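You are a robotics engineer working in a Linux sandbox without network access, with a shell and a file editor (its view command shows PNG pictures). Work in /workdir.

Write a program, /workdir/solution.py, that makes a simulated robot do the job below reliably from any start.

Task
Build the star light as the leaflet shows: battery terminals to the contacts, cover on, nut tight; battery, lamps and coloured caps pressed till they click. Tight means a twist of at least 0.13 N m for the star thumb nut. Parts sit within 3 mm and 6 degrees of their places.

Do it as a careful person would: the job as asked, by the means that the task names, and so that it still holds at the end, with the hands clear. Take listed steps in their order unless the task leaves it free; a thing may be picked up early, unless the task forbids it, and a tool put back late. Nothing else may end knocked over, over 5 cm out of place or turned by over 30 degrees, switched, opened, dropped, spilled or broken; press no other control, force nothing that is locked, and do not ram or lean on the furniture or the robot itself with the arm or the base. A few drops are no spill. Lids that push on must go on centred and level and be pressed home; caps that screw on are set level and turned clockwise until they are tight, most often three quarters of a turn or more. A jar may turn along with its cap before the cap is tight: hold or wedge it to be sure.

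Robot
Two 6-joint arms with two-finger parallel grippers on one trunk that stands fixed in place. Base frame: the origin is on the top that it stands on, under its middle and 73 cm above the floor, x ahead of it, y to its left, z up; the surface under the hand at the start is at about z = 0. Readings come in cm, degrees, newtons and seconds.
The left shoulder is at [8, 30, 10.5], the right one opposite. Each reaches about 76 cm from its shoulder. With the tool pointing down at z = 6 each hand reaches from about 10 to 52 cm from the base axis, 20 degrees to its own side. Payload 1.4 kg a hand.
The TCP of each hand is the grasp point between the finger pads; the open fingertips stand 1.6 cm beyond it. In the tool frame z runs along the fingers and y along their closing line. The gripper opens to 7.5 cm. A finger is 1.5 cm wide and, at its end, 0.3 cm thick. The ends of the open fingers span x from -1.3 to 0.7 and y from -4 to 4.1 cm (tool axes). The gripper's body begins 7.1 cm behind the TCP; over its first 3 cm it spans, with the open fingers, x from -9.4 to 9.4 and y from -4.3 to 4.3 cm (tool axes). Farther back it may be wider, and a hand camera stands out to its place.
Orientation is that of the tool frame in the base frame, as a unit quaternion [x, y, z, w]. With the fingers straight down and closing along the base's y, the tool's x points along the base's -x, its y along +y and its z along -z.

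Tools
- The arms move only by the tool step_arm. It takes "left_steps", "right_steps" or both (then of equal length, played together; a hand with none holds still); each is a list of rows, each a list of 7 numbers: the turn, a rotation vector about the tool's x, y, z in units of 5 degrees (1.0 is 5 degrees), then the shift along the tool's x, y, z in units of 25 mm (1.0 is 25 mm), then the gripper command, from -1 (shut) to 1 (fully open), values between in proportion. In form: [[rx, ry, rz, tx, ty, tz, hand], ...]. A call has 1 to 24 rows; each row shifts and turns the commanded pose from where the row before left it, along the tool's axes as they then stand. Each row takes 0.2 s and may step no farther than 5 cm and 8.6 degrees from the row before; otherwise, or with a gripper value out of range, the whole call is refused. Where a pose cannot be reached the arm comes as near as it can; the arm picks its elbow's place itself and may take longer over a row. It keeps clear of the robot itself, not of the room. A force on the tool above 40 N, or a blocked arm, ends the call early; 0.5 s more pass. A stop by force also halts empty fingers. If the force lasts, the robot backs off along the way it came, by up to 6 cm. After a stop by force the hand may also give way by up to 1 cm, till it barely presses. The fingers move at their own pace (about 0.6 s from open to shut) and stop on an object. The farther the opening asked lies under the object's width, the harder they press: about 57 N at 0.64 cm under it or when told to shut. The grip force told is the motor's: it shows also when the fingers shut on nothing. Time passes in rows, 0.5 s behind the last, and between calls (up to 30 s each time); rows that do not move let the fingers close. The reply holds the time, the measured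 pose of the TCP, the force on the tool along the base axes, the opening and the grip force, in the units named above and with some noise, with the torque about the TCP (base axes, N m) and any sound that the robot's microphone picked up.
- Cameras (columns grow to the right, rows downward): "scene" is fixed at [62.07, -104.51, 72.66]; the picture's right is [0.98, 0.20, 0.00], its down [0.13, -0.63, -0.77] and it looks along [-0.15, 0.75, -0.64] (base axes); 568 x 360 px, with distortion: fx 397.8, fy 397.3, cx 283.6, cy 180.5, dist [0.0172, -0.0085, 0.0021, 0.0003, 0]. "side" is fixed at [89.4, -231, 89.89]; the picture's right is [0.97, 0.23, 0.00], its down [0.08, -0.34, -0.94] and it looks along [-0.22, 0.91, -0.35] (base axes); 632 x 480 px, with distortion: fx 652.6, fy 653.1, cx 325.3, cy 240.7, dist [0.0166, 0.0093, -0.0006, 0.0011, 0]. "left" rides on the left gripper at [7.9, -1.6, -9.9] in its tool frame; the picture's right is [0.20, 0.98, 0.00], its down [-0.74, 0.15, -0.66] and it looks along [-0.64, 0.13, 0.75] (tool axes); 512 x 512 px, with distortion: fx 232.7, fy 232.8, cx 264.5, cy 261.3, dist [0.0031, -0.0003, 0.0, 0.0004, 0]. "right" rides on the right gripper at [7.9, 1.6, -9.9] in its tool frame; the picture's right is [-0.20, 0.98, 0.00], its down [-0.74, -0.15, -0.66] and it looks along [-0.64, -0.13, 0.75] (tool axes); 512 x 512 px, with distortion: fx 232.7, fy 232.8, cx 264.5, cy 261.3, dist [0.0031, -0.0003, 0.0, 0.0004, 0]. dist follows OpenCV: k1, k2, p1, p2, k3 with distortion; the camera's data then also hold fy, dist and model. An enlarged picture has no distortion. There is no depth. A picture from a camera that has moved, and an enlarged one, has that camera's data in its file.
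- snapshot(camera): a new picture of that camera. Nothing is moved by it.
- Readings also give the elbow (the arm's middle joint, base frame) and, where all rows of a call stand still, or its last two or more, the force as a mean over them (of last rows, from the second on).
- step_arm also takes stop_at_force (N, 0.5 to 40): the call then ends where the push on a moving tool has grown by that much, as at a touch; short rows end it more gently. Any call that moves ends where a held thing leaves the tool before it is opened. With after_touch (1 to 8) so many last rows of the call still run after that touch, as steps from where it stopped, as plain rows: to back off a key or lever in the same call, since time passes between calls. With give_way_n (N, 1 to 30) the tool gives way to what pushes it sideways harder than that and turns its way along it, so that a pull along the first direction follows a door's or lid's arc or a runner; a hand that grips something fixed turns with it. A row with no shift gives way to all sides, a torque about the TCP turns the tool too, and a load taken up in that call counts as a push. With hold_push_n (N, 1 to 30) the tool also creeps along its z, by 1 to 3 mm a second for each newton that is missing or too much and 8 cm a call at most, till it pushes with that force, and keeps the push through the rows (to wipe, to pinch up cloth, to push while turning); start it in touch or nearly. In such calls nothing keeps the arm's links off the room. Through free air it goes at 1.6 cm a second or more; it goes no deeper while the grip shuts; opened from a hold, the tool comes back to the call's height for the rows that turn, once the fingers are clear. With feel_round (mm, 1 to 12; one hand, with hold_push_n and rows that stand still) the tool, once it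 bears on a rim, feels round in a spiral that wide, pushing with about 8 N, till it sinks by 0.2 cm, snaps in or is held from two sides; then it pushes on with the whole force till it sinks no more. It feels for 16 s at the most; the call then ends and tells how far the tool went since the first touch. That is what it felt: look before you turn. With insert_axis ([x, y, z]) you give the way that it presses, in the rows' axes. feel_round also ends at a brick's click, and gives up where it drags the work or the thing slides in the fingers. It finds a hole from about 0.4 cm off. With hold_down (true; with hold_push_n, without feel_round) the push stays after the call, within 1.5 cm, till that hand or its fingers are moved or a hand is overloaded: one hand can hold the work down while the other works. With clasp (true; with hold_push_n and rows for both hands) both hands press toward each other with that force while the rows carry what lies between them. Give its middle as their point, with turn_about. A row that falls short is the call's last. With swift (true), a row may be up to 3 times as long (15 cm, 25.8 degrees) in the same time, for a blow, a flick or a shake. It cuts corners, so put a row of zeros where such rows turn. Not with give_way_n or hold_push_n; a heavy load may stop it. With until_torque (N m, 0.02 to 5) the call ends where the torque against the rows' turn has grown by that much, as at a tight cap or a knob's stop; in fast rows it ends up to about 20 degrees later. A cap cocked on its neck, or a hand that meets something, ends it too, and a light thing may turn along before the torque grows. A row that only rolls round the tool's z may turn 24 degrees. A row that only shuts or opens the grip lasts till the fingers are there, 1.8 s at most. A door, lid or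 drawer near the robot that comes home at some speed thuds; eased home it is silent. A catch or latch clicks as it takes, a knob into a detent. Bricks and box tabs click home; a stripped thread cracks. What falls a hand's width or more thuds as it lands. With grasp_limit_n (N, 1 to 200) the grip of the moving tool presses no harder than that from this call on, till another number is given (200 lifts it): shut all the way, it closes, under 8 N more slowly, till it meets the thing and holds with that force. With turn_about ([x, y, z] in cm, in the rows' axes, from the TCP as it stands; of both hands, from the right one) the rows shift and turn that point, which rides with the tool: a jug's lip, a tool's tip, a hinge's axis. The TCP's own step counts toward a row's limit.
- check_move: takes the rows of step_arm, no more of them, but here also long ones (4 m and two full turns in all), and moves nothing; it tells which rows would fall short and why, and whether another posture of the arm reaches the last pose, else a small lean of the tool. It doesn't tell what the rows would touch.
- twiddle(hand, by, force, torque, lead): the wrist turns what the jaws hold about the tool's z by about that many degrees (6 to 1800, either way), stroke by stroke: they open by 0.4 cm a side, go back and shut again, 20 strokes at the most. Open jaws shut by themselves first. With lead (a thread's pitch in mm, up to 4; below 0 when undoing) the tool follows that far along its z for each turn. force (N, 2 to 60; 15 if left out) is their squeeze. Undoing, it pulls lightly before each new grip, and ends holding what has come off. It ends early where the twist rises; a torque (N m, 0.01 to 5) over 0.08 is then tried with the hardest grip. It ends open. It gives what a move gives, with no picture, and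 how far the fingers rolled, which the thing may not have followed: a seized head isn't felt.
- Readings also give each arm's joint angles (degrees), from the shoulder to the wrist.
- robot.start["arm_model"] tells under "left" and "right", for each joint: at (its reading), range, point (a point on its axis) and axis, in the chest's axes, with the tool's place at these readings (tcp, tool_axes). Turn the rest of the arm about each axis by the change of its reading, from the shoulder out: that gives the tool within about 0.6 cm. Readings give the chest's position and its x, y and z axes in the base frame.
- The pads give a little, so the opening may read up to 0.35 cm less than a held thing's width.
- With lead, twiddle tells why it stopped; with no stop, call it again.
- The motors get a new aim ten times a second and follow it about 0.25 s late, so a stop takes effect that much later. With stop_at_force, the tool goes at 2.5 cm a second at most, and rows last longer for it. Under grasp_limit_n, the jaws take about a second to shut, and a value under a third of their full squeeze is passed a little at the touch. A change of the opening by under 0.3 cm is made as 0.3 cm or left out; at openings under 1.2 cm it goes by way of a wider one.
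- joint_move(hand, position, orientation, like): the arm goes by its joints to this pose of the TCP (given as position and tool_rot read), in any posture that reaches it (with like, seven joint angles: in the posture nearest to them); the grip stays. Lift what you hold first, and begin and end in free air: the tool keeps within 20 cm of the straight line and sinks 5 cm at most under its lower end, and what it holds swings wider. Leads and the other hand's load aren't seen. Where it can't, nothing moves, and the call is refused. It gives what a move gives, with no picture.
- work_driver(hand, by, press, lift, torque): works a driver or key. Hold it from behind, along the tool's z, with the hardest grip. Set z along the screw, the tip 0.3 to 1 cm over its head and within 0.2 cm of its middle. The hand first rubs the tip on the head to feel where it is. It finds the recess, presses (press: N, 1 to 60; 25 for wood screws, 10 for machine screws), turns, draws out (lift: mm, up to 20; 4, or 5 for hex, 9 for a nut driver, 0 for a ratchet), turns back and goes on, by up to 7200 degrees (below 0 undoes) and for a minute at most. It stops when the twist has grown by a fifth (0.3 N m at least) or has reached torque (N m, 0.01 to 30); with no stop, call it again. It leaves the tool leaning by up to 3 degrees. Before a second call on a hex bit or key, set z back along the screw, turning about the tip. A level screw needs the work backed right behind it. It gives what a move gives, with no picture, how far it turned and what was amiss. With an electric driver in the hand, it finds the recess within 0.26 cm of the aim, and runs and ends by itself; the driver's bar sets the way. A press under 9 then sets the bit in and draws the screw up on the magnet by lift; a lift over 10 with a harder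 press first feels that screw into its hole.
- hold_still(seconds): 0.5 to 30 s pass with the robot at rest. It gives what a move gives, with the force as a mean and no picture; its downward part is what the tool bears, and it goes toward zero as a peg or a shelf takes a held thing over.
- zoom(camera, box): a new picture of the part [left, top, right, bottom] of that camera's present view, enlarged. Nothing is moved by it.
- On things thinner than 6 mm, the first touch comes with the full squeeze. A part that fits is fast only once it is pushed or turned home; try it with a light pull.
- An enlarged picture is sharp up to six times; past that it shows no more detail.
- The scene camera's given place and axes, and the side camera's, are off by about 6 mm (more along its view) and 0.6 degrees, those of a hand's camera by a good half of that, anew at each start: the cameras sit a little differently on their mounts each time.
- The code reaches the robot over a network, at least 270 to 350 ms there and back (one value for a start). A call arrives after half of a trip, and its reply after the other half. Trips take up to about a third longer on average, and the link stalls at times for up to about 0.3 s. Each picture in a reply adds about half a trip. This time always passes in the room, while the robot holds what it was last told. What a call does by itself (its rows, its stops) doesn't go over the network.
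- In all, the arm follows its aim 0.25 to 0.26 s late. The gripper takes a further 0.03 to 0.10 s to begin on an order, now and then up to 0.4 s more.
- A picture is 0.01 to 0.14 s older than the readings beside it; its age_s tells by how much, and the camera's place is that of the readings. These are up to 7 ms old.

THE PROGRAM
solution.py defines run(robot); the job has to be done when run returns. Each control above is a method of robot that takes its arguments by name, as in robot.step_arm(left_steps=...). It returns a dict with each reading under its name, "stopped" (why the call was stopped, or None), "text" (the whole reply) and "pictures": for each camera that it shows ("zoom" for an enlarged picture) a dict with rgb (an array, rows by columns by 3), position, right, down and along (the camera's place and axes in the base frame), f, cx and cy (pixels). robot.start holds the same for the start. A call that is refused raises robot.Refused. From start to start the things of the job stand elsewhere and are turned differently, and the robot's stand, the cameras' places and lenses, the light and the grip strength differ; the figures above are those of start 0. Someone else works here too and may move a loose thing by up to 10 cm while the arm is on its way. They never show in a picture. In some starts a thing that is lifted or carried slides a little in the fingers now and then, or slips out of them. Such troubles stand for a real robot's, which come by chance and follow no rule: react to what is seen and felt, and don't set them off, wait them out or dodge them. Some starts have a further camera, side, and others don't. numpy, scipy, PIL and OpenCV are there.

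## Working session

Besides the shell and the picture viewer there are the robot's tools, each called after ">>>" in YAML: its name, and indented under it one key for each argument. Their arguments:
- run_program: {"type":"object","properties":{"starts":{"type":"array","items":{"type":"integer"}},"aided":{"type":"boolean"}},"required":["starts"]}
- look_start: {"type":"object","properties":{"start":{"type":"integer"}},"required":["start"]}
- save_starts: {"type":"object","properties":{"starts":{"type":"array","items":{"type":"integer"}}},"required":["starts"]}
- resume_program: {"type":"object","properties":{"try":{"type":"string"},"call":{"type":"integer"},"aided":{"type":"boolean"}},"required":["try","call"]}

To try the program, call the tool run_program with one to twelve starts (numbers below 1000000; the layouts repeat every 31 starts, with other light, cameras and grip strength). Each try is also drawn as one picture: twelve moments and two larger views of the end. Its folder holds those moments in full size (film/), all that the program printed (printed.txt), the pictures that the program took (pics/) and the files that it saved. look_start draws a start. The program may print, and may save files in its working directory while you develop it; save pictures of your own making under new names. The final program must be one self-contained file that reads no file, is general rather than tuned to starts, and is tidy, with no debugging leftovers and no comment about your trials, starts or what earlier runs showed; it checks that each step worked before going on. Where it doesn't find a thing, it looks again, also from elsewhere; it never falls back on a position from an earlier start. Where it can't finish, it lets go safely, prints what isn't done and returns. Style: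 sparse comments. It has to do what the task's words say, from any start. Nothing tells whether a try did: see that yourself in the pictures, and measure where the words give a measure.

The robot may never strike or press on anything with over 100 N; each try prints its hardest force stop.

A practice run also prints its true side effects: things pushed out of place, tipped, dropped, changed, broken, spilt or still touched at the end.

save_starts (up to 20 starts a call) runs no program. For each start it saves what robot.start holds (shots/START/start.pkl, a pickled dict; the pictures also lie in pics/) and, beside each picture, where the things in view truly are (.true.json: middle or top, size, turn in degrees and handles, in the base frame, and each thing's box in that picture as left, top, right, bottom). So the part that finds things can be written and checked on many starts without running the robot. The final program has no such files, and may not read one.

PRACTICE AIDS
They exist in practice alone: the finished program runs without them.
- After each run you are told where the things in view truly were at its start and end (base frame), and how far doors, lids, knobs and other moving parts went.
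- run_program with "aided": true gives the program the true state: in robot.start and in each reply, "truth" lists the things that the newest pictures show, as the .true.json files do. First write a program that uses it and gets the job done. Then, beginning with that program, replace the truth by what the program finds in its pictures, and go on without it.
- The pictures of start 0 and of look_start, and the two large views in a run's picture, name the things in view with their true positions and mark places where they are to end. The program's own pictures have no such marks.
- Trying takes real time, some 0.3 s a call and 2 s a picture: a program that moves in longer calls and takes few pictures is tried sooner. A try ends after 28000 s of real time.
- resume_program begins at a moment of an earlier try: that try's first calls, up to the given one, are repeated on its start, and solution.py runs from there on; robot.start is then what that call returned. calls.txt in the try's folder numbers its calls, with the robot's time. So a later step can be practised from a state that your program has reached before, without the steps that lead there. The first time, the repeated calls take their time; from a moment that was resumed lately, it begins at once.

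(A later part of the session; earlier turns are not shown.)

```bash
cd /workdir && cat src/d_space.py src/e_arm.py
```

```text
# -------------------------------------------------------------- free space

CELL, CORNER, CELLS = 0.2, np.array([-70.0, -70.0]), np.array([700, 600])
# Room kept free behind the board for the leaflet and the things that stand beside it.
KEEP_OUT = Body([Solid(np.vstack([box(-5, 45, 19.5, 50, 0, 0.1), box(-5, 45, 29.5, 50, 32, 32.1)]), None, False),
                 Solid(box(-34, -17, 25, 50, 0, 14.5), None, False),
                 Solid(box(-17, -4, 25.5, 50, 0, 9.5), None, False)])
# The robot's mast and the arms' feet, in the base frame.
STAND = Body([Solid(lathe([(4.7, 0), (4.7, 3.6)]), GREY, False),
              Solid(np.vstack([lathe([(3.3, 0), (3.3, 9)]), lathe([(2.5, 45)], (-10, 0))]), BLACK, False)]
             + [Solid(piece + (6, y, 0), BLACK, False) for y in (30, -30)
                for piece in (box(-4, 4, -10.2, 10.2, 0, 1), lathe([(5, 0), (5, 16)]))])


def stamp(heights, body):
    back = inv(body.T)
    for solid in body.solids:
        corners = (apply(body.T, solid.points)[:, :2] - CORNER) / CELL
        low, high = (np.clip(c, 0, CELLS).astype(int) for c in (corners.min(0), corners.max(0) + 2))
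        xs, ys = ((np.arange(low[k], high[k]) * CELL + CORNER[k]).astype(np.float32) for k in (0, 1))
        top, bottom = (np.full((len(xs), len(ys)), v, np.float32) for v in (np.inf, -np.inf))
        for a, b, c, d in (solid.planes @ back).astype(np.float32):
            level = -(a * xs[:, None] + b * ys + d) / (c if abs(c) > 1e-4 else 1e-4)
            top, bottom = (top, np.maximum(bottom, level)) if c < -1e-4 else (np.minimum(top, level), bottom)
        patch = heights[low[0]:high[0], low[1]:high[1]]
        patch[:] = np.where(top >= bottom, np.maximum(patch, top), patch)
    return heights


def lookup(heights, points):
    cells = np.rint((np.nan_to_num(points[..., :2]) - CORNER) / CELL).astype(int)
    return heights[np.clip(cells[..., 0], 0, CELLS[0] - 1), np.clip(cells[..., 1], 0, CELLS[1] - 1)]


def skin(points, spacing):
    """Points spread over the convex hull of some corners, the corners among them."""
    corners = np.asarray(points, float)
    cloud = [corners]
    for a, b, c in corners[ConvexHull(corners).simplices]:
        n = int(max(norm(b - a), norm(c - a), norm(c - b)) / spacing * 2) + 1
        u, v = grid(range(n + 1), range(n + 1)) / n
        cloud.append((a + u[:, None] * (b - a) + v[:, None] * (c - a))[u + v <= 1.001])
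    cloud = np.vstack(cloud)
    first = np.unique(np.rint(cloud / spacing), axis=0, return_index=True)[1]
    return np.vstack([corners, cloud[first[first >= len(corners)]]])


BLADE, ROOT = (skin(piece, spacing) for piece, spacing in zip(finger_points(1, 0), (0.45, 1.4)))
HOUSING = np.vstack([skin(piece, 1.8) for piece in (
    box(-9.5, 0.7, -4.4, 4.4, -9, -6.9), lathe([(3.4, -18), (3.4, -9)], (-4.4, 0), 8),
    apply(pose(rot(Z, 11.5) @ rot(Y, -41), (7.9, 1.6, -9.9)), box(-1.1, 1.1, -1.1, 1.1, -2.1, 0.1)),
    [*box(7, 8, 1, 2, -11, -10), *box(-2, -1, 0.5, 1.5, -16, -14)])])


def on_fingers(T, points, gap):
    """Some points of each finger, for tool poses and openings."""
    half = (np.asarray(gap) / 2)[..., None, None] * T[..., None, :3, 1]
    return np.concatenate([apply(T, points) + half, apply(T, points * (1, -1, 1)) - half], -2)


class Space:
    """A height map of all that stands on the table; the hand has to stay above it."""

    def __init__(self, ground, bodies):
        self.heights, self.layers = ground.copy(), {}
        for body in bodies:
            stamp(self.heights, body)

    def room(self, points, margin):
        """The least height of each set of points over what lies within the margin of them."""
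        size = 2 * int(round(margin / CELL)) + 1
        if size not in self.layers:
            shape = cv2.MORPH_ELLIPSE if size < 20 else cv2.MORPH_RECT
            self.layers[size] = cv2.dilate(self.heights, cv2.getStructuringElement(shape, (size, size)))
        return (points[..., 2] - lookup(self.layers[size], points)).min(-1, initial=np.inf)

    def hand_rooms(self, T, width, opening, margin):
        """The room under the gripper's body and under its fingers, as they close from `opening` over a width."""
        body = np.minimum(self.room(apply(T, HOUSING), margin + 0.8),
                          self.room(on_fingers(T, ROOT, width + opening / 2), margin + 0.6 + opening / 4))
        gaps = {0, opening}
        return body - 0.2, np.min([self.room(on_fingers(T, BLADE, width + gap), margin) for gap in gaps], 0)

    def link_room(self, joints):
        share = np.linspace(0, 1, 6)[:, None]
        forearm = joints[..., :1, :] * (1 - share) + joints[..., 1:2, :] * share
        return self.room(np.concatenate([forearm, joints[..., 2:, :]], -2), 4.4) - 4.5
# --------------------------------------------------------------------- arm

FULL_OPEN, GIVE = 7.5, 0.027
PADS, TIPS = 1.1 * Z, 1.6 * Z
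CORNERS = np.vstack([grid((-9.5, -4.4, 0.7), (-4.4, 0, 4.4), (-7,)).T, (8.5, 1.6, -10.5)])


class Trouble(Exception):
    """A step did not go as planned."""


class Arm:
    """One arm. Its poses and joint angles are the true ones, in the kit's frame, as far as calibrated."""

    def __init__(self, robot, side):
        self.robot, self.side, self.reply = robot, side, robot.start
        self.base = np.array([6, 30 if side == "left" else -30, 10.5])
        self.told_mount = inv(self.told) @ camera_pose(robot.start["pictures"][side])
        self.kit, self.mount, self.flex = np.eye(4), self.told_mount, np.zeros((2, 6))
        self.opening, self.heard, self.gain, self.at_rest = self.width, "", np.ones(3), False

    def reading(self, name):
        return np.array(self.reply[f"{self.side}_{name}"], float)

    @property
    def told(self):
        return pose(Rotation.from_quat(self.reading("tool_rot")).as_matrix(), self.reading("position"))

    @property
    def width(self):
        return float(self.reading("grip_width"))

    @property
    def q(self):
        return bent(inverse(self.base, self.told, stretch=True), self.flex)

    @property
    def T(self):
        return self.tool(self.q)

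    def motor_joints(self, q):
        guess = 2 * q - bent(q, self.flex)
        return guess + q - bent(guess, self.flex)

    def tool(self, q):
        return inv(self.kit) @ forward(self.base, q)[0]

    def links(self, q):
        return apply(inv(self.kit), forward(self.base, q)[1])

    def joints(self, T, stretch=False):
        return inverse(self.base, self.kit @ T, stretch)

    def leeway(self, q):
        """Degrees to the nearest joint's end; nearness to the robot's mast or the arm's own foot counts alike."""
        T, links = forward(self.base, q)
        hand = np.maximum(np.abs(apply(T, CORNERS) - self.base) - (0, 0, 8), 0)
        room = np.minimum(norm(links[..., 1:, :2]).min(-1) - 9.7, norm(hand).min(-1) - 7.7)
        return np.minimum(leeway(2 * q - bent(q, self.flex)), 4 * np.nan_to_num(room))

    def line(self, A, B):
        return self.joints(blend(A, B, np.linspace(0, 1, int(norm(B[:3, 3] - A[:3, 3]) / 0.5) + 3)), True)

    def raised(self, T, height, up=Z):
        """Postures from a pose upwards, the tool leaning outwards as far as the joints need it."""
        across = rot(Z, self.joints(T, True)[0] - heading(self.kit[:3, 0])) @ Y
        heights = np.linspace(0, height, int(height / 0.5) + 2)
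        q = self.joints(pose(rot(across, -np.arange(50.0)) @ T[:3, :3], T[:3, 3] + heights[:, None, None] * up), True)
        slack = np.minimum(self.leeway(q), min(self.leeway(q[0, 0]), 0.5) - 0.05)
        return q[np.arange(len(q)), slack.round(2).argmax(1)]

    def call(self, control, **arguments):
        try:
            reply = getattr(self.robot, control)(**arguments)
        except self.robot.Refused as refusal:
            raise Trouble(f"{control} was refused: {refusal}") from refusal
        self.heard += str(reply.get("heard", ""))
        return reply

    def send(self, steps, **options):
        """Plays steps (shift and turn in the tool's axes); returns why they were stopped, if they were."""
        grip = float(np.clip(2 * self.opening / FULL_OPEN - 1, -1, 1))
        rows = [[*map(float, np.r_[step[3:] / 5, step[:3] / 2.5]), grip] for step in np.asarray(steps, float)]
        for first in range(0, len(rows), 24):
            self.reply = self.call("step_arm", **{f"{self.side}_steps": rows[first:first + 24]}, **options)
            self.at_rest = False
            if stopped := self.reply.get("stopped"):
                return stopped
        return None

    def rest(self):
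        """Waits for the wrist, which creeps on after a move, and reads the pose anew."""
        if not self.at_rest:
            self.reply, self.at_rest = self.call("hold_still", seconds=0.5), True

    def follow(self, path, speed=4.4, **options):
        """Follows a path of joint angles from where the arm is, easing in and out; speed in cm a row."""
        path = self.motor_joints(np.vstack([self.q, path]))
        poses = forward(self.base, path)[0]
        steps = untwist(inv(poses[:-1]) @ poses[1:])
        time = np.r_[0, np.cumsum(np.maximum(norm(steps[:, :3]) / speed, norm(steps[:, 3:]) / 7.8) + 1e-6)]
        n = int(np.ceil(time[-1] + min(time[-1], 1.7)))
        pace = np.minimum(np.minimum(np.arange(1, n + 1), np.arange(n, 0, -1)) / 2.5, 1)
        marks = np.r_[0, np.cumsum(pace)] / pace.sum() * time[-1]
        poses = forward(self.base, np.array([np.interp(marks, time, a) for a in path.T]).T)[0]
        return self.send(untwist(inv(poses[:-1]) @ poses[1:]), **options)

    def go(self, T, speed=2.0, **options):
        return self.follow(self.line(self.T, T)[1:], speed, **options)

    def aim(self, T, point, **options):
        """Takes a point of the tool to where it is at the pose T; a turn within the wrist's play is left out."""
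        now = self.T
        if norm(untwist(inv(now) @ T)[3:]) < 1.3:
            T = pose(now[:3, :3], apply(T, point) - now[:3, :3] @ point)
        return self.go(T, **options)

    def dip(self, T, point, depth, **options):
        """Takes a point of the tool down through its place at the pose T and `depth` beyond.

        The wrist, whose joints have the most play, stays at rest, and the way down is made by the shoulder alone.
        """
        goal, joint = apply(T, point), np.eye(6)

        def swung(height):
            q = self.q + np.outer(np.linspace(-3, 3, 121), joint[1])
            return q[np.abs(apply(self.tool(q), point)[:, 2] - height).argmin()]

        self.rest()
        for _ in range(6):
            miss = (apply(self.tool(swung(goal[2])), point) - goal) * (1, 1, 0)
            log('  dip', miss, self.miss(T, point)[2].round(2))  #DBG
            if norm(miss) < 0.045:
                break
            per_degree = apply(self.tool(self.q + joint[:3]), point) - apply(self.T, point)
            if stopped := self.follow(self.q - np.linalg.solve(per_degree.T, miss) @ joint[:3], 0.12, **options):
                return stopped
        return self.follow(swung(goal[2] - depth), 0.3, **options)

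    def miss(self, T, point):
        return apply(self.T, point) - apply(T, point)

    def set_opening(self, opening, **options):
        self.opening = opening
        return self.send(np.zeros((1, 6)), **options)

    def push(self, force, rows=6, slide=(0, 0, 0), **options):
        """Presses straight down, however the tool is tilted."""
        step, down = np.r_[slide @ self.T[:3, :3] / rows, 0, 0, 0], [float(c) for c in -self.T[2, :3]]
        return self.send([step] * rows, hold_push_n=force, insert_axis=down, **options)

    def height_over(self, T, point):
        """How far a point of the tool stands above its place at the pose T, allowing for the arm's give."""
        return self.miss(T, point)[2] + GIVE * max(self.reading("ft_force")[2], 0)

    def view(self, picture):
        """Pictures are placed by the tool's reading, so that seeing and moving share their errors."""
        view = View(picture, self.gain)
        view.T, view.hand = self.T @ self.mount, [Body(hand_solids(self.width), self.T)]
        return view

    def snapshot(self):
        self.rest()
        return self.view(self.call("snapshot", camera=self.side)["pictures"][self.side])

    def zoom(self, point, span):
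        """An enlarged picture of about `span` cm round a point."""
        self.rest()
        whole = self.robot.start["pictures"][self.side]
        local = apply(inv(self.T @ self.mount), point)
        size, depth = np.array(whole["rgb"].shape[1::-1]), max(local[2], 1.0)
        half = np.clip(whole["f"] * span / depth / 2, size.min() / 12, size.min() / 2)
        middle = np.clip(local[:2] / depth * whole["f"] + (whole["cx"], whole["cy"]), half, size - half)
        corners = [int(c) for c in np.r_[middle - half, middle - half] + np.array([0, 0, 2, 2]) * int(half)]
        return self.view(self.call("zoom", camera=self.side, box=corners)["pictures"]["zoom"])


class Calibration:
    """Finds the joints' offsets and sag, the camera's mount and the kit's pose from pictures of kit and fingers."""

    SAG = np.array([0, 0.01, 0.011, 0.036, 0.04, 0])
    SPREAD = np.r_[1.5, 1, 1.5, 2.5, 2.5, 2, SAG / 2 + 1e-4, [0.5] * 3, [0.4] * 3, 3, 3, 0.5, 0.6, 0.6, 3]
    NOISE = np.array([0.06] * 3 + [0.13] * 3)

    def __init__(self, arm, kit):
        self.arm, self.sights, self.tips, self.mat, self.x = arm, [], [], [], np.zeros(24)
        self.first = arm.kit = pose(rot(Z, heading(kit[:3, 0])), (*kit[:2, 3], 0))

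    def add(self, view, others=()):
        """Learns from a picture if it shows enough of the kit, and corrects that picture's pose."""
        if len(self.sights) < 3:
            sigma, reaches = [1, 1, 1, 3, 3, 3], (60, 40, 24, 12, 6, 4, 3)
        else:
            sigma, reaches = [0.25] * 3 + [0.5] * 3, (12, 6, 4, 3)
        fit = Fit(KIT, [view], list(others), sigma, view.T, reaches)
        if fit.support < 0.45 or fit.count < 120:
            return False
        cover = np.linalg.inv(fit.information + 1e-3 * np.eye(6)) + np.diag(self.NOISE ** 2)
        told = inverse(self.arm.base, self.arm.told, stretch=True)
        self.sights.append((told, inv(fit.T) @ view.T, np.linalg.cholesky(np.linalg.inv(cover))))
        view.move(inv(fit.T))
        self.add_fingers(view)
        self.x = least_squares(self.errors, self.x, loss="soft_l1", f_scale=2).x
        self.arm.flex, self.arm.mount, self.arm.kit = self.unpack(self.x)
        if len(self.sights) <= 6:
            self.mat.extend(mat_colours(view) / self.arm.gain)
            self.arm.gain = MAT / np.median(self.mat, axis=0) if len(self.mat) > 50 else self.arm.gain
        return True

    def add_fingers(self, view):
        fingers, bare = Body(fingertip_solids(self.arm.width), view.hand[0].T), copy.copy(view)
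        bare.hand = []
        fit = Fit(fingers, [bare], [KIT], [0.4] * 3 + [1e-3] * 3, view.T, (12, 6, 4, 3), step=2)
        log('fingers', round(fit.support, 2), fit.count, apply(inv(view.T) @ fit.T, TIPS))  #DBG
        if fit.support > 0.4:
            self.tips.append(unit(apply(inv(view.T) @ fit.T, TIPS)))

    def unpack(self, x):
        x = x * self.SPREAD
        return (x[:6], self.SAG + x[6:12]), self.arm.told_mount @ twist(x[12:18]), self.first @ twist(x[18:])

    def errors(self, x):
        flex, mount, kit = self.unpack(x)
        told, seen, weights = (np.array(column) for column in zip(*self.sights))
        errors = untwist(inv(forward(self.arm.base, bent(told, flex))[0] @ mount) @ kit @ seen)
        tips = (unit(apply(inv(mount), TIPS)) - np.median(self.tips, axis=0)) / (0.002, 0.005, 1) if self.tips else []
        return np.r_[np.einsum("ni,nij->nj", errors, weights).ravel(), tips, x]
```

```bash
cd /workdir && cat src/f_parts.py src/g_bench.py src/h_plan.py
```

```text
# ------------------------------------------------------------------- parts

# A way to lie: the part's turn, the turnings-over it then needs, and the lean from which it still falls to lie so.
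Rest = namedtuple("Rest", "axis angle turns lean", defaults=(0, 0))


class Kind:
    """A sort of part: shape, main colours, ways to lie, the force to hold it with and points to pinch it at."""

    def __init__(self, name, solids, colours, rests, squeeze, spine=(0 * Z,), is_round=True):
        self.name, self.shape, self.colours, self.is_round = name, Body(solids), colours, is_round
        self.rests, self.squeeze, self.spine = [Rest(*rest) for rest in rests], squeeze, np.array(spine)
        self.spins = pose(rot(Z, np.arange(0, 360, 10))) if is_round else np.eye(4)[None]
        self.skin = np.vstack([skin(solid.points, 0.5) for solid in solids])
        self.radius = norm(self.shape.points).max()
        self.grips, self.widths, self.grip_costs = np.zeros((0, 4, 4)), np.zeros(0), np.zeros(0)

    def add_grips(self, closings, depths, heights=(None,), cost=0.0):
        """Tool poses, in the part's frame, that close along a direction.

        The pads meet it `depth` beyond the TCP, at a height on its z or else where it is widest.
        """
        for closing, (i, height), (j, depth) in itertools.product(closings, enumerate(heights), enumerate(depths)):
            extent = self.shape.points @ closing
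            touched = [self.shape.points[np.abs(extent - end) < 0.02].mean(0) for end in (extent.min(), extent.max())]
            middle = np.mean(touched, 0) if height is None else height * Z
            angles = np.r_[0:360:15, 130, 140, 220, 230] if cost == 0 else np.r_[0:360:15]
            angles = angles[:1] if self.is_round and abs(closing[2]) > 0.99 else angles
            frame = swing(Y, closing) if closing[1] > -0.99 else rot(Z, 180)
            self.grips = np.vstack([self.grips, pose(frame @ rot(Y, angles), middle) @ shift(z=-depth)])
            self.widths = np.r_[self.widths, np.full(len(angles), np.ptp(extent))]
            self.grip_costs = np.r_[self.grip_costs, np.full(len(angles), cost + 0.4 * i + 0.8 * j)]
        return self

    def add_places(self, points, tip, hover, entry, inside):
        """Its places on the star and the point of it that leads.

        Then heights over a place: to line up at, where it may first meet a rim, and under which it has gone in.
        """
        self.places, self.tip = [shift(*point) for point in points], np.array(tip, float)
        self.hover, self.entry, self.inside = hover, entry, inside
        return self

    def lying(self, R, xy, ground):
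        """The pose in which the part, turned so, comes to bear on the ground."""
        points = self.skin @ R.T + (*xy, 0)
        return pose(R, (*xy, (lookup(ground, points) - points[:, 2]).max()))

    def yaws(self, rest, step):
        return [0] if self.is_round and rest.angle % 180 == 0 else range(0, 360, step)

    def layings(self, xy, ground, step):
        """Ways to lay it down, the best first: a cost, the pose to let go in and the pose it comes to rest in."""
        ways = [(12 * rest.turns + (3 + abs(lean) / 15) * (lean != 0), rest, lean)
                for rest in self.rests for lean in {0, rest.lean / 2, -rest.lean / 2, rest.lean, -rest.lean}]
        for cost, rest, lean in sorted(ways, key=lambda way: way[0]):
            for yaw in self.yaws(rest._replace(angle=rest.angle + lean), step):
                yield cost, *(self.lying(rot(Z, yaw) @ rot(rest.axis, rest.angle + a), xy, ground) for a in (lean, 0))

    def tools(self, P, grips):
        """Tool poses for some grips on the part at the pose P: a row for each, a round part spun about its axis."""
        level = np.arctan2(P[2, 1], P[2, 0]) / DEG if self.is_round and abs(P[2, 2]) < 0.97 else 0.0
        return P @ pose(rot(Z, level)) @ self.spins @ grips[:, None]

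    def faces(self, closing):
        """For closing directions in the part's frame, the nearest ones along which pads lie flat on it."""
        if self.is_round:
            return np.stack([unit(closing * (1, 1, 0)), np.where(closing < 0, -1, 1) * Z], -2)
        return np.where(closing < 0, -1, 1)[..., None] * np.eye(3)

    def width(self, closing):
        return np.ptp(closing @ self.shape.points.T, axis=-1)

    def settled(self, in_hand, width):
        """The part's pose in the tool's frame once the fingers have closed to this width and turned it to suit."""
        faces = self.faces(in_hand[1, :3])
        face = faces[np.argmin(np.abs(self.width(faces) - 0.1 - width) + angle_between(faces, in_hand[1, :3]) / 60)]
        if abs(self.width(face) - 0.1 - width) > 0.25:
            return in_hand
        return pose(swing(in_hand[:3, :3] @ face, Y) @ in_hand[:3, :3], in_hand[:3, 3])


def askew(directions, axes, angle):
    return [rot(axis, sign * angle) @ d for d in directions for axis in axes for sign in (1, -1)]


LAMP = (Kind("lamp", lamp_solids(), [COLLAR, CREAM], [(Y, 90), (Y, 0, 0.5)], 25)
        .add_grips([Y], [1.15, 1.35], [0.1]).add_grips([Z, -Z], [1.1, 1.3], cost=4)
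        .add_grips(askew([Y], [X], 15), [1.15], [0], 4)
        .add_places([(*polar(SOCKET_RING, a), SOCKET_TOP + 0.51) for a in SOCKETS.values()], -1.4 * Z, 2.2, 1.1, 0.7))
NUT = (Kind("nut", nut_solids(), [BRASS, (245, 230, 125), (140, 100, 30)], [(Y, 0, 0, 40), (Y, 90, 1)], 25)
       .add_grips([Y], [1.15, 1.4]).add_grips([Z, -Z], [0.8], cost=3)
       .add_places([(STUD_X, 0, FLOOR + 3.0)], -0.7 * Z, 2.1, 1.0, 0.7))
BATTERY = (Kind("battery", battery_solids(), [NAVY, (100, 145, 190)],
                [(X, 0, 0, 44), (X, 90, 1, 20), (X, -90, 1, 20), (X, 180, 2)], 35, np.outer((0, -1, 1.4), X), False)
           .add_grips([Y, -Y], [1.5, 1.7], [0]).add_grips([X, -X, Z, -Z], [1.2], cost=2)
           .add_places([(-0.93, 0, FLOOR + 0.86)], -0.8 * Z, 1.7, 0.6, 0.45))
COVER = (Kind("cover", cover_solids(), [TEAL], [(X, 0, 0, 50), (X, 90, 1), (X, -90, 1)], 25, np.outer((0, -2, 2), X),
              False)
         .add_grips([Y, -Y], [1.3, 1.8]).add_grips([Z, -Z], [0.5], cost=2)
         .add_places([(0, 0, FLOOR + 1.15)], (STUD_X, 0, 1), 3.7, 1.1, 0.45))
CAPS = {name: Kind(f"{name} cap", cap_solids(colour), [colour], [(Y, 90, 0, 30), (Y, 0), (Y, 180, 1)], 20,
                   np.outer((-0.4, 0.7, -1.2, -1.9), Z))
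        .add_grips([Y], [0.5, 1.1], [0.1, -0.7, -1.4]).add_grips([Z, -Z], [-0.4], cost=5)
        .add_grips(askew([Y], [X], 15), [0.7], [-0.4], 4)
        .add_places([(*polar(SOCKET_RING, SOCKETS[name]), FLOOR + 2.26)], -2.2 * Z, 3.8, 1.3, 0.8)
        for name, colour in CAP_COLOURS.items()}


class Part:
    def __init__(self, kind):
        self.kind, self.body, self.in_hand, self.last_seen = kind, None, None, None
        self.place, self.fitted, self.searched = None, False, False
        self.failures, self.times_laid, self.bad_grips = 0, 0, []

    def put(self, T):
        flip = rot(X, 180 * (self.kind is NUT and T[2, 2] < 0))
        self.body, self.last_seen, self.searched = self.kind.shape.at(T @ pose(flip)), T[:3, 3], False


def terrain(ground, xy, radius):
    """The usual height under a disc, and the way downhill if there is a step in it."""
    a = np.arange(40) * 2.4
    around = radius * np.sqrt(np.arange(40) / 39)[:, None] * np.c_[np.cos(a), np.sin(a)]
    heights = lookup(ground, xy + around)
    downhill = unit(np.r_[(heights.mean() - heights) @ around, 0]) if np.ptp(heights) > 0.3 else None
    return float(np.median(heights)), downhill


def is_level(ground, kind, T):
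    return terrain(ground, T[:2, 3], kind.radius)[1] is None


def rated(fit, kind, views, others):
    agreement = np.mean([likeness(kind.shape.at(fit.T), view, others)[1] for view in views] or 0)
    fit.kind, fit.merit = kind, (fit.support * agreement) ** 0.5
    return fit


def refit(kind, T, views, others, ground, reaches=(12, 6, 4, 3), spread=0.5, turn=12.0, scale=22, height=0.04):
    """Fits a part that lies on the ground near the pose T."""
    views = [crop for view in views if (crop := view.crop(T[:3, 3], 2 * kind.radius + 5, scale))]
    height, lean = (height, 0.7) if is_level(ground, kind, T) else (0.2, min(turn, 10.0))
    fit = Fit(kind.shape.at(T), views, others, [spread, spread, height, lean, lean, turn],
              reaches=reaches, slack=0.06, step=4)
    return rated(fit, kind, views, others)


def identify(kind, view, point, others, ground):
    """The best of all ways in which a part may lie where the view shows a point."""
    scale, pixel, fits = 31 / kind.radius ** 0.8, view.project(point), []
    level, downhill = terrain(ground, point[:2], kind.radius + 0.3)
    leans = [np.eye(3)] if downhill is None else rot(np.cross(Z, downhill), np.array([0, 20, 48]))
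    for rest, lean in itertools.product(kind.rests, leans):
        for yaw in kind.yaws(rest, 30):
            R = lean @ rot(Z, yaw) @ rot(rest.axis, rest.angle)
            low = level - (kind.skin @ R[2]).min()
            T = kind.lying(R, view.onto(pixel, low)[0, :2], ground)
            T[:3, 3] = view.onto(pixel, min(T[2, 3], low + 0.5))[0]
            fits.append(refit(kind, T, [view], others, ground, (20, 10, 5, 3), 0.25 * kind.radius + 0.2, 15, scale))
    fits.sort(key=lambda fit: -fit.merit)
    return max((refit(kind, fit.T, [view], others, ground, (10, 5, 4, 3), 0.2, 6, 1.5 * scale) for fit in fits[:6]),
               key=lambda fit: fit.merit)


def candidates(view, kinds, others, ground):
    """Patches of the parts' colours that nothing known accounts for: kind and place, likeliest first."""
    coarse = grid(*(np.arange(1.5, n, 4) for n in view.size[::-1])).T[:, ::-1]
    expected = cast([KEEP_OUT] + others + view.hand, view.T[:3, 3], view.rays(coarse))[1]

    def where(*colours):
        mask = np.any([(expected == colour).all(1) for colour in colours], 0).reshape(-1, (view.size[0] + 2) // 4)
        return cv2.resize(mask.astype(np.uint8), tuple(view.size), interpolation=cv2.INTER_NEAREST)

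    def grown(mask):
        return cv2.dilate(mask, np.ones((7, 7))).astype(bool)

    smooth = cv2.GaussianBlur(view.rgb, (0, 0), 1)
    tones, table, found = tone(smooth), where(MAT, WOOD, WHITE, GREY) & ~grown(where(GOLD)), []
    as_ground = np.min([misfit(tones, colour, 0.7, 1.2) for colour in (MAT, WOOD, (165, 135, 85), BLACK, WHITE)], 0)
    for kind in kinds:
        off = np.min([misfit(tones, colour, 0.85, 1.3) for colour in kind.colours], 0)
        if kind is LAMP:
            palest = smooth.min(-1)
            pale = cv2.morphologyEx(palest, cv2.MORPH_TOPHAT, np.ones((31, 31)))
            beside_dark = cv2.erode(smooth[..., 0], np.ones((21, 21))) < 175
            mask = (pale > 25) & (palest > 140) & (off < 0.04) & beside_dark & ~grown(where(WHITE, GREY))
            yellow = (smooth[..., 0] + smooth[..., 1]) / 2 - smooth[..., 2]
            on_star = where(WHITE, GREY).astype(bool)
            if on_star.any():
                mask |= on_star & (yellow > np.median(yellow[on_star]) + 16) & (off < 0.04)
            off = 0.1 - pale / 1000
        else:
            mask = off < np.minimum(as_ground, 0.08)
        mask = cv2.morphologyEx(mask.astype(np.uint8) & table, cv2.MORPH_OPEN, np.ones((3, 3)))
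        count, labels, stats, middles = cv2.connectedComponentsWithStats(mask)
        for k in range(1, count):
            point = view.onto(middles[k], BOARD_TOP + kind.radius / 2)[0]
            size = np.log(stats[k, cv2.CC_STAT_AREA] / view.scale(point) ** 2 / (1.3 * kind.radius ** 2))
            longest = stats[k, 2:4].max() / view.scale(point)
            if size > -1.8 and longest < 4 * kind.radius and view.scale(point) > 3.5 and lookup(ground, point) < 5:
                found.append((abs(size) + 30 * off[labels == k].mean() + 3 * (kind is LAMP), kind, point))
    return [entry[1:] for entry in sorted(found, key=lambda entry: entry[0])]
# --------------------------------------------------------- moving and looking

def wrist_turns(azimuth, tilts, sides, rolls):
    """Tool orientations as the wrist makes them: tilted outwards, sideways, and rolled."""
    tilt, side, roll = grid(tilts, sides, rolls)
    return rot(Z, azimuth) @ rot(Y, 180 - tilt) @ rot(X, side) @ rot(Z, roll)


def effort(q, other):
    return (np.abs(q - other) * (1.5, 1.5, 1, 1, 1, 0.8)).max(-1)


class Bench:
    """The working arm and what it knows of the table."""

    def __init__(self, robot):
        self.robot, self.arm = robot, Arm(robot, "right")
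        self.parts = [Part(kind) for kind in (BATTERY, COVER, NUT, *[LAMP] * 5, *CAPS.values())]
        self.star, self.ground = STAR, np.zeros(CELLS, np.float32)
        self.sag, self.empty_spots = 0.0, []
        self.held = self.calibration = self.perches = self.lookouts = self.stand = None

    def bodies(self, without=None):
        return [part.body for part in self.parts if part.body and part is not without and part is not self.held]

    def scenery(self, without=None):
        return [self.star, BOARD, self.stand] + self.bodies(without)

    def space(self, without=None):
        return Space(self.ground, self.bodies(without))

    def azimuth(self, point):
        return heading(point - apply(inv(self.arm.kit), self.arm.base))

    def clear(self, q, space, margin):
        """Which of these postures keep the margin, with the load, from all that stands about."""
        arm, good = self.arm, self.arm.leeway(q) > -2.5
        T = arm.tool(q[good])
        rooms = space.hand_rooms(T, max(arm.opening, arm.width), 0, margin)
        free = (np.minimum(*rooms) > margin) & (space.link_room(arm.links(q[good])) > 0)
        if self.held:
            free &= space.room(apply(T @ self.held.in_hand, self.held.kind.skin), margin) > margin
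        good[good] = free
        return good

    def route(self, T):
        """Up, across and down, as low as is safe."""
        space, up, down = self.space(), self.arm.raised(self.arm.T, 18), self.arm.raised(T, 18)

        def across(a, b):
            return np.linspace(a, b, int(effort(a, b) / 1.5) + 2)

        for margin in (1.5, 0.6):
            first = [int(self.clear(path, space, margin).argmax()) for path in (up, down)]
            for extra in (0, 3, 6, 10, 16, 24, 36):
                a, b = up[:first[0] + extra + 1], down[:first[1] + extra + 1]
                if self.clear(middle := across(a[-1], b[-1]), space, margin).all():
                    return np.vstack([a, middle, b[::-1]])
            for via in self.perches[np.argsort(effort(self.perches, up[-1]) + effort(self.perches, down[-1]))[:40]]:
                if self.clear(middle := np.vstack([across(up[-1], via), across(via, down[-1])]), space, margin).all():
                    return np.vstack([up, middle, down[::-1]])
        raise Trouble("no free way")

    def travel(self, T):
        if stopped := self.arm.follow(self.route(T)):
            raise Trouble(f"stopped on the way: {stopped}")

    def viewpoints(self, target, distances, steep=50):
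        """Free postures from which the hand's camera has the target above the fingers."""
        arm = self.arm
        R = wrist_turns(self.azimuth(target), range(0, 61, 15), range(-48, 49, 16), range(-105, 106, 30))
        ray = arm.mount[:3, :3] @ unit((0, -0.35, 1))
        R = R[(R @ ray)[:, 2] < -np.sin(steep * DEG)]
        q = arm.joints(np.vstack([pose(R, target - R @ (arm.mount[:3, 3] + d * ray)) for d in distances]))
        q = q[arm.leeway(q) > 3]
        return q[self.clear(q, self.space(), 3.0)]

    def in_sight(self, q, points):
        """For each posture and point, the pixels to a cm at which the camera sees it, or 0."""
        local = apply(inv(self.arm.tool(q) @ self.arm.mount), points)
        u, v = (local[..., k] / np.maximum(local[..., 2], 1e-3) for k in (0, 1))
        free = (np.abs(u) < 0.95) & (v > -1) & (v < -0.15) & (local[..., 2] > 5)
        return free * self.robot.start["pictures"][self.arm.side]["f"] / np.maximum(norm(local), 1)

    def park_other_arm(self):
        arm = Arm(self.robot, "left")
        lifted = arm.raised(arm.T, 11)
        arm.follow(np.vstack([lifted, np.linspace(lifted[-1], (40, 0, 80, 70, 90, 0), 30)]))

    def first_sight_of_kit(self):
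        """The kit's rough pose, from a fixed camera or else from the hand's."""
        arm, fixed = self.arm, [name for name in ("scene", "side") if name in self.robot.start["pictures"]]
        T, support = find_kit(View(self.robot.start["pictures"]["scene"]))
        if support > 0.45:
            return T
        arm.follow(arm.raised(arm.T, 11))
        for q in ((-65, -10, 85, 75, 90, 0), (-20, -10, 70, 80, 50, 100), (15, 0, 65, 80, 50, 100)):
            arm.follow(np.linspace(arm.q, q, 30))
            for name in fixed + [arm.side]:
                T, support = find_kit(View(self.robot.snapshot(camera=name)["pictures"][name]))
                if support > 0.45:
                    return T
        raise Trouble("the star was not found")

    def lay_ground(self):
        self.ground[:], self.stand = 0, STAND.at(inv(self.arm.kit))
        for body in (self.star, BOARD, KEEP_OUT, self.stand):
            stamp(self.ground, body)

    def calibrate(self):
        arm = self.arm
        self.calibration = Calibration(arm, self.first_sight_of_kit())
        self.lay_ground()
        choices = self.perches = self.viewpoints(FLOOR * Z, (27, 34), steep=48)
        taken = []
        for _ in range(12):
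            novelty = np.min([norm(choices - q) for q in taken], 0) if taken else 0
            q = choices[np.argmax(novelty - 0.6 * effort(choices, arm.q))]
            self.travel(arm.tool(q))
            taken.append(q)
            self.calibration.add(arm.snapshot())
            if len(self.calibration.sights) >= 6:
                return self.lay_ground()
        raise Trouble("the star was not seen well enough")
# ---------------------------------------------------------------- planning

# Room left beside the part and round the fingers, and what a tight fit costs.
CLEARANCES = ((1.6, 0.6, 0.0), (1.0, 0.4, 1.0), (0.7, 0.2, 3.0), (0.45, 0.0, 7.0))
STAGES = [(-19, -5), (19, -5), (-22, -10), (22, -10), (0, -12), (-25, -3), (26, -3), (-22, 3), (23, 3), (-28, -9),
          (-16, -2), (16, -2), (0, -22), (-8, -21), (8, -21), (16, -21)]


def way_up(T):
    """Upwards, as nearly as the fingers can slide off a part."""
    return unit(Z - T[..., 2:3, 1] * T[..., :3, 1])


Grip = namedtuple("Grip", "cost T opening width direct")


class Choice:
    """For each row of tool poses: the best of them, its cost and the opening it allows.

    `dislike` gives an added cost for postures.
    """

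    def __init__(self, arm, space, T, widths, wanted=True, dislike=None):
        cost, extra = np.full(T.shape[:2], np.inf), np.zeros(T.shape[:2])
        at = np.argwhere((T[..., 2, 2] < -0.4) & (np.abs(T[..., 2, 1]) < 0.66) & np.reshape(wanted, (-1, 1)))
        q = arm.joints(T[tuple(at.T)])
        leeway = arm.leeway(q)
        at, q, leeway = (a[leeway > 1.5] for a in (at, q, leeway))
        at, q, leeway = (a[space.link_room(arm.links(q)) > 0] for a in (at, q, leeway))
        poses = T[tuple(at.T)]
        base = 6 * np.abs(poses[:, 2, 1]) + 1.5 * (1 + poses[:, 2, 2]) + (np.maximum(18 - leeway, 0) / 9) ** 2
        base += dislike(q) if dislike else effort(q, arm.q) / 300
        for opening, margin, price in CLEARANCES[::-1]:
            body_room, finger_room = space.hand_rooms(poses, widths[at[:, 0]], opening, margin)
            free = (body_room > 0.1) & (finger_room > 0.1) & (widths[at[:, 0]] + opening < FULL_OPEN + 0.3)
            at, poses, base = at[free], poses[free], base[free]
            cost[tuple(at.T)], extra[tuple(at.T)] = base + price + 3 * np.maximum(0.9 - body_room[free], 0), opening
        best = np.arange(len(T)), cost.argmin(1)
        self.cost, self.T, self.widths = cost[best], T[best], widths
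        self.opening = np.minimum(widths + extra[best], FULL_OPEN)

    def best(self, more=0.0):
        k = np.argmin(cost := self.cost + more)
        return k, Grip(cost[k], self.T[k], self.opening[k], self.widths[k], False)


def odd_grip(arm, space, kind, P, azimuth, dislike):
    """The best of many less tidy grips, for a part that is hard to get at: askew, or with the very fingertips."""
    R = wrist_turns(azimuth, range(-12, 66, 3), range(-48, 49, 8), range(-112, 113, 7))
    R = R[(R[:, 2, 2] < -0.4) & (np.abs(R[:, 2, 1]) < 0.66)]
    closing = R[:, :, 1] @ P[:3, :3]
    extent, askance = closing @ kind.shape.points.T, angle_between(kind.faces(closing), closing[:, None]).min(1)
    half_height, best = np.ptp(kind.shape.points @ P[2, :3]) / 2, Grip(np.inf, None, 0, 0, False)
    for (i, rise), (j, point) in itertools.product(enumerate((-0.3, 0, 0.17, 0.33)), enumerate(kind.spine)):
        across = (extent.max(1) + extent.min(1)) / 2 - closing @ point
        tips = apply(P, point) + rise * half_height * Z + across[:, None] * R[:, :, 1]
        price = 8 + askance / 5 + i * (i + 1) / 1.5 + 0.4 * j
        choice = Choice(arm, space, pose(R, tips - R @ TIPS)[:, None], np.ptp(extent, axis=1), price < best.cost, dislike)
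        best = min(best, choice.best(price)[1], key=lambda grip: grip.cost)
    return best
```

```bash
cd /workdir && cat src/i_find.py src/j_handle.py
```

```text
# ----------------------------------------------------------- finding parts

SPOTS = np.c_[grid(np.arange(-52, 55, 3), np.arange(-33, 24, 3)).T, np.ones(36 * 19)]
SURE = 0.36


class Finder(Bench):
    """Keeps track of where the loose parts lie."""

    def loose(self):
        return [part for part in self.parts if part.body and part.place is None and part is not self.held]

    def missing(self):
        return [part for part in self.parts if not part.body and part is not self.held]

    def close_up(self, kind, point):
        return self.arm.zoom(point, 2 * kind.radius + 5)

    def confirm(self, part):
        """Takes a close look at a part where it was last seen; forgets it if it is gone.

        From a flat angle the look also shows by how much the arm is wrong about the table's height.
        """
        kind, others, T = part.kind, self.scenery(part), part.body.T
        view = self.close_up(kind, part.body.p)
        flat, scale = unit(view.T[:3, 3] - part.body.p)[2] < 0.6, 40 / kind.radius ** 0.8
        stayed = refit(kind, T, [view], others, self.ground, (16, 8, 4, 3), 0.2, 2.5, scale, 0.25 if flat else 0.04)
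        moved = stayed if stayed.merit > 0.75 else identify(kind, view, part.body.p, others, self.ground)
        fit, part.body = moved if moved.merit > max(stayed.merit + 0.08, SURE - 0.04) else stayed, None
        log('confirm', kind.name, round(stayed.merit, 2), round(moved.merit, 2), untwist(inv(T) @ fit.T), fit.T[:3, 3], fit.T[2, :3]); dump(view, 'confirm', [kind.shape.at(fit.T)], others, start=T, kind=kind.name)  #DBG
        if fit.merit < 0.22:
            return False
        seen = refit(kind, fit.T, [view], others, self.ground, (6, 4, 3), 0.1, 2, 1.4 * scale).T
        self.sag = seen[2, 3] - T[2, 3] if flat and fit is stayed else 0.0
        part.put(shift(z=-self.sag) @ seen)
        return True

    def examine(self, view, focus=None):
        """Checks the known parts against a picture, and looks closely at what may be a missing or moved one."""
        seen = []
        for part in self.loose():
            others = self.scenery(part)
            if view.scale(part.body.p) > 5.5 and likeness(part.body, view, others)[0] > 0.75:
                fit = refit(part.kind, part.body.T, [view], others, self.ground, (10, 5, 3), 0.3, 8, 14)
                if fit.merit > SURE - 0.06 and norm(fit.T[:3, 3] - part.body.p) < 0.7 or self.confirm(part):
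                    seen.append(part)
        found, tried = candidates(view, {part.kind for part in self.parts}, self.scenery(), self.ground), []
        for kind, point in found:
            wanted = any(part.kind is kind for part in self.missing()) or focus is not None and norm(point - focus) < 9
            known = any(norm((point - part.body.p)[:2]) < part.kind.radius for part in self.parts if part.body)
            if not wanted or known or sum(norm((point - spot)[:2]) < 1.5 for spot in self.empty_spots) > 1:
                continue
            if any(norm(point - other) < 1 for other in tried):
                continue
            if identify(kind, view, point, self.scenery(), self.ground).merit < 0.25:
                continue
            tried.append(point)
            close = self.close_up(kind, point)
            fit = max((identify(rival, close, place, self.scenery(), self.ground) for rival, place in found
                       if norm(place - point) < 2.5), key=lambda fit: fit.merit)
            unseen = [part for part in self.missing() + self.loose() if part.kind is fit.kind and part not in seen]
            log('cand', kind.name, point, fit.kind.name, round(fit.merit, 2), len(unseen))  #DBG
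            if unseen and fit.merit > SURE + 0.05 * (fit.kind is not LAMP):
                part = min(unseen, key=lambda part: norm(part.body.p - point) if part.body else 0)
                if not part.body or fit.merit > 0.55:
                    part.put(fit.T)
                    seen.append(part)
                    dump(close, 'found', [part.body], self.scenery(part))  #DBG

    def survey(self, enough, looks=16):
        """Looks round, from ever new places, until `enough` holds."""
        arm, times = self.arm, np.zeros(len(SPOTS))
        if self.lookouts is None:
            targets = [np.array([x, y, 1]) for x in (-34, -22, 0, 22, 36) for y in (-16, -4, 8, 16)]
            self.lookouts = np.vstack([self.viewpoints(target, (22, 27, 33), 42) for target in targets])
        choices = self.lookouts[::len(self.lookouts) // 1500 + 1]
        sight = np.clip((self.in_sight(choices, SPOTS) - 5) / 2, 0, 1)
        steep = unit(apply(arm.tool(choices), arm.mount[:3, 3])[:, None] - SPOTS)[..., 2]
        sight *= np.clip((steep - 0.45) / 0.35, 0, 1)
        for _ in range(looks):
            if enough():
                return
            worth = sum(self.whereabouts(part) for part in self.missing()) * 0.25 ** times
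            k = np.argmax(sight @ worth / (150 + effort(choices, arm.q)))
            self.travel(arm.tool(choices[k]))
            view = arm.snapshot()
            if self.star is STAR:
                self.calibration.add(view, self.bodies())
            log('survey', choices[k], [p.kind.name for p in self.missing()])  #DBG
            self.examine(view)
            times += sight[k]
            sight[effort(choices, choices[k]) < 20] = 0

    @staticmethod
    def whereabouts(part):
        """How likely a missing part is to lie at each spot."""
        if part.last_seen is not None:
            weight = 1 / (1 + (norm((SPOTS - part.last_seen)[:, :2]) / 9) ** 4)
        else:
            off_mat = norm(np.maximum(np.abs(SPOTS[:, :2] - (0, 1)) - (34, 16), 0))
            weight = np.where(np.abs(SPOTS[:, 0]) > 15, 1, 0.15) / (1 + (off_mat / 8) ** 3)
        return weight / weight.sum()
# ---------------------------------------------------------- handling parts

SHORT, EMPTY = shift(z=0.3), 0.7


class Handler(Finder):
    """Takes parts up, turns them over and sets them down."""

    def final_grips(self, kind):
        """The grips in which a part can be fitted."""
        down = kind.grips[:, 2, 2]
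        return (kind.grip_costs < 1.9) & (down < (-0.999 if kind in (BATTERY, COVER, NUT) else -0.5))

    def free_places(self, kind):
        return [place for place in kind.places if not any(part.place is place for part in self.parts)]

    def goal(self, place):
        """A pose just short of a place: the fingers have to be free that far."""
        return SHORT @ self.star.T @ place

    def grips_at(self, kind, P, space, wanted=True, dislike=None):
        return Choice(self.arm, space, kind.tools(P, kind.grips), kind.widths, wanted, dislike)

    def cost_to_fit(self, kind, space):
        return np.min([self.grips_at(kind, self.goal(place), space, self.final_grips(kind)).cost
                       for place in self.free_places(kind)], 0)

    def stages(self, part, space):
        """Free places to set a part down on, the roomiest first."""
        spots = np.array(STAGES, float)
        level = lookup(self.ground, spots)
        room = [sum(space.room(np.r_[spot, z][None], radius) > -0.2 for radius in (2.6, 3.6, 5, 7))
                for spot, z in zip(spots, level)]
        way = norm(spots - part.last_seen[:2])
        order = np.argsort(way / 20 + np.arange(len(spots)) / 10 + (level < 0.5) - room)
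        return [spots[k] for k in order if room[k] >= 2]

    def onward(self, kind, P, space, direct):
        """What it costs to fit a part that has been laid down at the pose P."""
        return min((self.grips_at(kind, P, space, np.isfinite(direct)).cost + kind.grip_costs + direct).min(), 15)

    def plan(self, part, space, chosen=None):
        """The best grip on a part; one that was chosen before is not given up lightly."""
        arm, kind, P = self.arm, part.kind, part.body.T

        def dislike(q):
            change = effort(q, arm.q) / 100 if chosen is None else np.minimum(effort(q, arm.joints(chosen, True)) / 5, 4)
            return change + sum(4 * (effort(q, bad) < 22) for bad in part.bad_grips)

        here, direct = self.grips_at(kind, P, space, True, dislike), self.cost_to_fit(kind, space)
        bare, detour, regrip = Space(self.ground, []), np.full(len(direct), np.inf), np.inf
        for price, release, laid in kind.layings(STAGES[-1], self.ground, 90):
            price += 6 + 3 * part.times_laid
            if price > (here.cost + kind.grip_costs + np.minimum(direct, detour)).min():
                break
            price += self.onward(kind, laid, bare, direct)
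            there = self.grips_at(kind, SHORT @ release, bare, np.isfinite(here.cost))
            detour, regrip = np.minimum(detour, price + np.minimum(there.cost, 10) / 2), min(regrip, price)
        k, grip = here.best(kind.grip_costs + np.minimum(direct, detour))
        if grip.cost > regrip + 10 and not here.cost.min() < 6:
            odd = odd_grip(arm, space, kind, P, self.azimuth(P[:3, 3]), dislike)
            if odd.cost + regrip < grip.cost:
                return odd._replace(cost=odd.cost + regrip)
        return grip._replace(direct=direct[k] <= detour[k])

    def above(self, T, height):
        return self.arm.tool(self.arm.raised(T, height, way_up(T))[-1])

    def lower(self, T, point, heights=(2.2, 1.1, 0.5), within=0.07):
        """Comes down on a pose in steps, each of which corrects what the soft joints left."""
        arm, up = self.arm, way_up(T)
        for height in heights:
            if arm.aim(self.above(T, height), point, stop_at_force=15):
                return False
            log('  lower', height, arm.miss(T, point), untwist(inv(T) @ arm.T)[3:], arm.reading('ft_force'))  #DBG
        for _ in range(3):
            if norm(np.cross(arm.miss(T, point), up)) < within:
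                break
            arm.aim(self.above(T, heights[-1]), point, stop_at_force=15)
            log('  lower+', arm.miss(T, point), untwist(inv(T) @ arm.T)[3:])  #DBG
        return True

    def lift(self, height):
        T = self.arm.T
        return self.arm.follow(self.arm.raised(T, height, way_up(T)), 2)

    def pick(self, part, grip):
        """Looks at a part again from just above it and takes it up; tells whether it can be fitted in that grip."""
        arm, kind = self.arm, part.kind
        change = np.full(6, np.inf)
        for _ in range(5):
            arm.opening = min(grip.opening + 1.5, FULL_OPEN)
            if norm(change[:3]) > 1.5 or norm(change[3:]) > 15:
                self.travel(self.above(grip.T, max(6.8 - grip.T[2, 3] - 1.6 * grip.T[2, 2], 4)))
            if norm(change[:3]) < 2 and norm(change[3:]) < 45:
                break
            P, before = part.body.T, grip
            self.examine(arm.snapshot(), part.body.p)
            if not part.body or not self.confirm(part):
                part.bad_grips.append(arm.joints(grip.T, True))
                raise Trouble(f"the {kind.name} has moved")
            grip, moved = self.plan(part, self.space(part), grip.T), part.body.p - P[:3, 3]
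            if not np.isfinite(grip.cost):
                if norm(moved) > 0.5:
                    raise Trouble(f"no grip on the {kind.name}")
                grip = before._replace(T=shift(*moved) @ before.T)
            change = untwist(inv(before.T) @ grip.T)
            log('plan', kind.name, round(grip.cost, 1), 'open', round(grip.opening, 2), 'width', round(grip.width, 2), grip.direct, 'tool z', grip.T[:3, 2], 'y', grip.T[:3, 1], change)  #DBG
        else:
            raise Trouble(f"no settled grip on the {kind.name}")
        part.bad_grips.append(arm.joints(grip.T, True))
        self.grasp(part, grip, shift(z=self.sag), kind.squeeze)
        part.body, part.bad_grips = None, []
        self.lift(4)
        return grip.direct

    def grasp(self, part, grip, error, squeeze):
        """Comes down round a part from just above it and closes the fingers; `error` is what the last look showed."""
        arm, kind, T, P = self.arm, part.kind, error @ grip.T, error @ part.body.T
        arm.opening = grip.opening
        for _ in range(3 if self.lower(T, PADS) else 0):
            if arm.aim(T, PADS, stop_at_force=12) or arm.miss(T, PADS)[2] < 0.12:
                break
        log('  at grip', arm.miss(T, PADS), untwist(inv(T) @ arm.T)[3:], arm.reading('ft_force'))  #DBG
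        if arm.miss(T, PADS)[2] > 0.4:
            raise Trouble(f"the fingers did not get down to the {kind.name}")
        arm.set_opening(0, grasp_limit_n=squeeze)
        part.in_hand = kind.settled(inv(arm.T) @ P, arm.width)
        part.in_hand[1, 3] = (inv(T) @ P)[1, 3]
        log('  closed', arm.width, round(grip.width, 2), arm.reading('grasp_force'), arm.miss(T, PADS))  #DBG
        if arm.width < EMPTY and part.place is None:
            self.empty_spots.append(part.body.p)
            part.body = None
        if not 1.0 < arm.width < grip.width + 0.5:
            raise Trouble(f"the {kind.name} was not gripped")
        self.held = part

    def draw_nearer(self, part):
        """Lays the side of a finger on a part that lies too far off, and pulls it towards the arm."""
        arm, arm.opening = self.arm, 0
        azimuth = self.azimuth(part.body.p)
        outwards = rot(Z, azimuth) @ X
        R = wrist_turns(azimuth, (70, 73, 67, 76, 64), (0, -12, 12), (90, -90))

        def touch():
            top = apply(part.body.T, part.body.points)[:, 2].max()
            return pose(R, (*part.body.p[:2], top + 0.3) + 0.8 * outwards - R @ TIPS)

        q = arm.joints(touch())
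        if not (free := self.clear(q, self.space(part), 0.6) & (arm.leeway(q) > 0)).any():
            raise Trouble(f"the {part.kind.name} is out of reach")
        self.travel(self.above(touch()[free.argmax()], 4))
        if self.confirm(part):
            T = shift(z=self.sag) @ touch()[free.argmax()]
            self.lower(T, TIPS, (2, 1.0), 0.25)
            arm.push(3)
            log('  touch', arm.miss(T, TIPS), arm.reading('ft_force'), arm.q)  #DBG
            arm.push(3, 10, -4.5 * outwards)
            log('  drawn', arm.miss(T, TIPS), arm.reading('ft_force'), arm.q)  #DBG
            part.put(shift(*-3.5 * outwards) @ part.body.T)
            part.body = None
            arm.follow(arm.raised(arm.T, 5), 2)

    def check_grip(self):
        if self.arm.width < EMPTY:
            raise Trouble(f"the {self.held.kind.name} slipped out")

    def look_in_hand(self):
        """Measures how the held part sits in the fingers; a big slip is believed only where it shows clearly."""
        self.check_grip()
        arm, part = self.arm, self.held
        kind, others = part.kind, self.scenery()
        view = self.close_up(kind, apply(arm.T, part.in_hand[:3, 3]))
        tool = view.hand[0].T
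        pads, start = tool @ pose(rot(Y, -36), PADS), tool @ part.in_hand

        def fitted(T, reaches, sigma, scale):
            crop = view.crop(T[:3, 3], 2 * kind.radius + 4, scale / kind.radius ** 0.7)
            return rated(Fit(kind.shape.at(T), [crop], others, sigma, pads, reaches, step=4), kind, [crop], others)

        firm = np.array([0.25, 0.06, 0.04 * kind.radius ** 0.5, 0.6, 1, 0.6])
        fit = fitted(start, (20, 10, 6, 4, 3), firm, 50)
        log('in hand', kind.name, round(fit.merit, 2), round(fit.support, 2), fit.move, 'at', (inv(tool) @ fit.T)[:3, 3], arm.width)  #DBG
        if fit.merit < 0.6:
            turns = [pads @ pose(rot(axis, angle)) @ inv(pads) @ start for axis in (X, Y, Z) for angle in (-25, 25)]
            slipped = max((fitted(T, (24, 12, 6, 4, 3), [0.5, 0.1, 0.3, 7, 15, 7], 35) for T in [start] + turns),
                          key=lambda fit: fit.merit)
            slipped = fitted(slipped.T, (6, 4, 3), 2 * firm, 50)
            log('   or', round(slipped.merit, 2), round(slipped.support, 2), untwist(inv(pads) @ slipped.T @ inv(start) @ pads))  #DBG
            fit = slipped if slipped.merit > max(fit.merit + 0.17, 0.45) else fit
        dump(view, 'hand', [kind.shape.at(fit.T)], others, start=start)  #DBG
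        if fit.support > 0.22:
            part.in_hand = inv(tool) @ fit.T

    def holding_at(self, P, space, dislike=None):
        """The best way to hold the held part at the pose P."""
        T = self.held.kind.tools(P, inv(self.held.in_hand)[None])
        return Choice(self.arm, space, T, np.array([self.arm.width]), True, dislike).best()[1]

    def set_down(self):
        """Lays the held part where the next grip on it is a good one."""
        self.check_grip()
        arm, part, space = self.arm, self.held, self.space()
        kind, direct, least, best = part.kind, self.cost_to_fit(part.kind, space), np.inf, None
        for rank, spot in enumerate(self.stages(part, space)[:6]):
            anyhow = [kind.lying(rot(Z, yaw) @ rot(X, 180) @ part.in_hand[:3, :3], spot, self.ground)
                      for yaw in range(0, 360, 40)]
            for price, release, P in itertools.chain(kind.layings(spot, self.ground, 20), ((45, P, P) for P in anyhow)):
                if price >= least:
                    break
                grip = self.holding_at(SHORT @ release, space)
                cost = price + rank / 2 + grip.cost
                if cost < least and (cost := cost + self.onward(kind, P, space, direct)) < least:
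                    least, best = cost, (grip, P)
            if least < 7 + 3 * rank:
                break
        if not best:
            raise Trouble(f"no place to set the {kind.name} down")
        grip, P = best
        log('set down', kind.name, round(least, 1), P[:3, 3], P[2, :3], grip.T[:3, 2], (grip.T @ part.in_hand)[2, :3])  #DBG
        T = inv(SHORT) @ grip.T
        self.travel(self.above(T, 2.5))
        self.lower(T, part.in_hand[:3, 3], (1.0,), 0.5)
        arm.aim(T, part.in_hand[:3, 3], stop_at_force=8)
        self.check_grip()
        part.put(P)
        part.times_laid += 1
        self.let_go(grip.opening)

    def let_go(self, opening):
        self.arm.set_opening(min(opening, FULL_OPEN))
        self.held = None
        self.lift(4.5)
```

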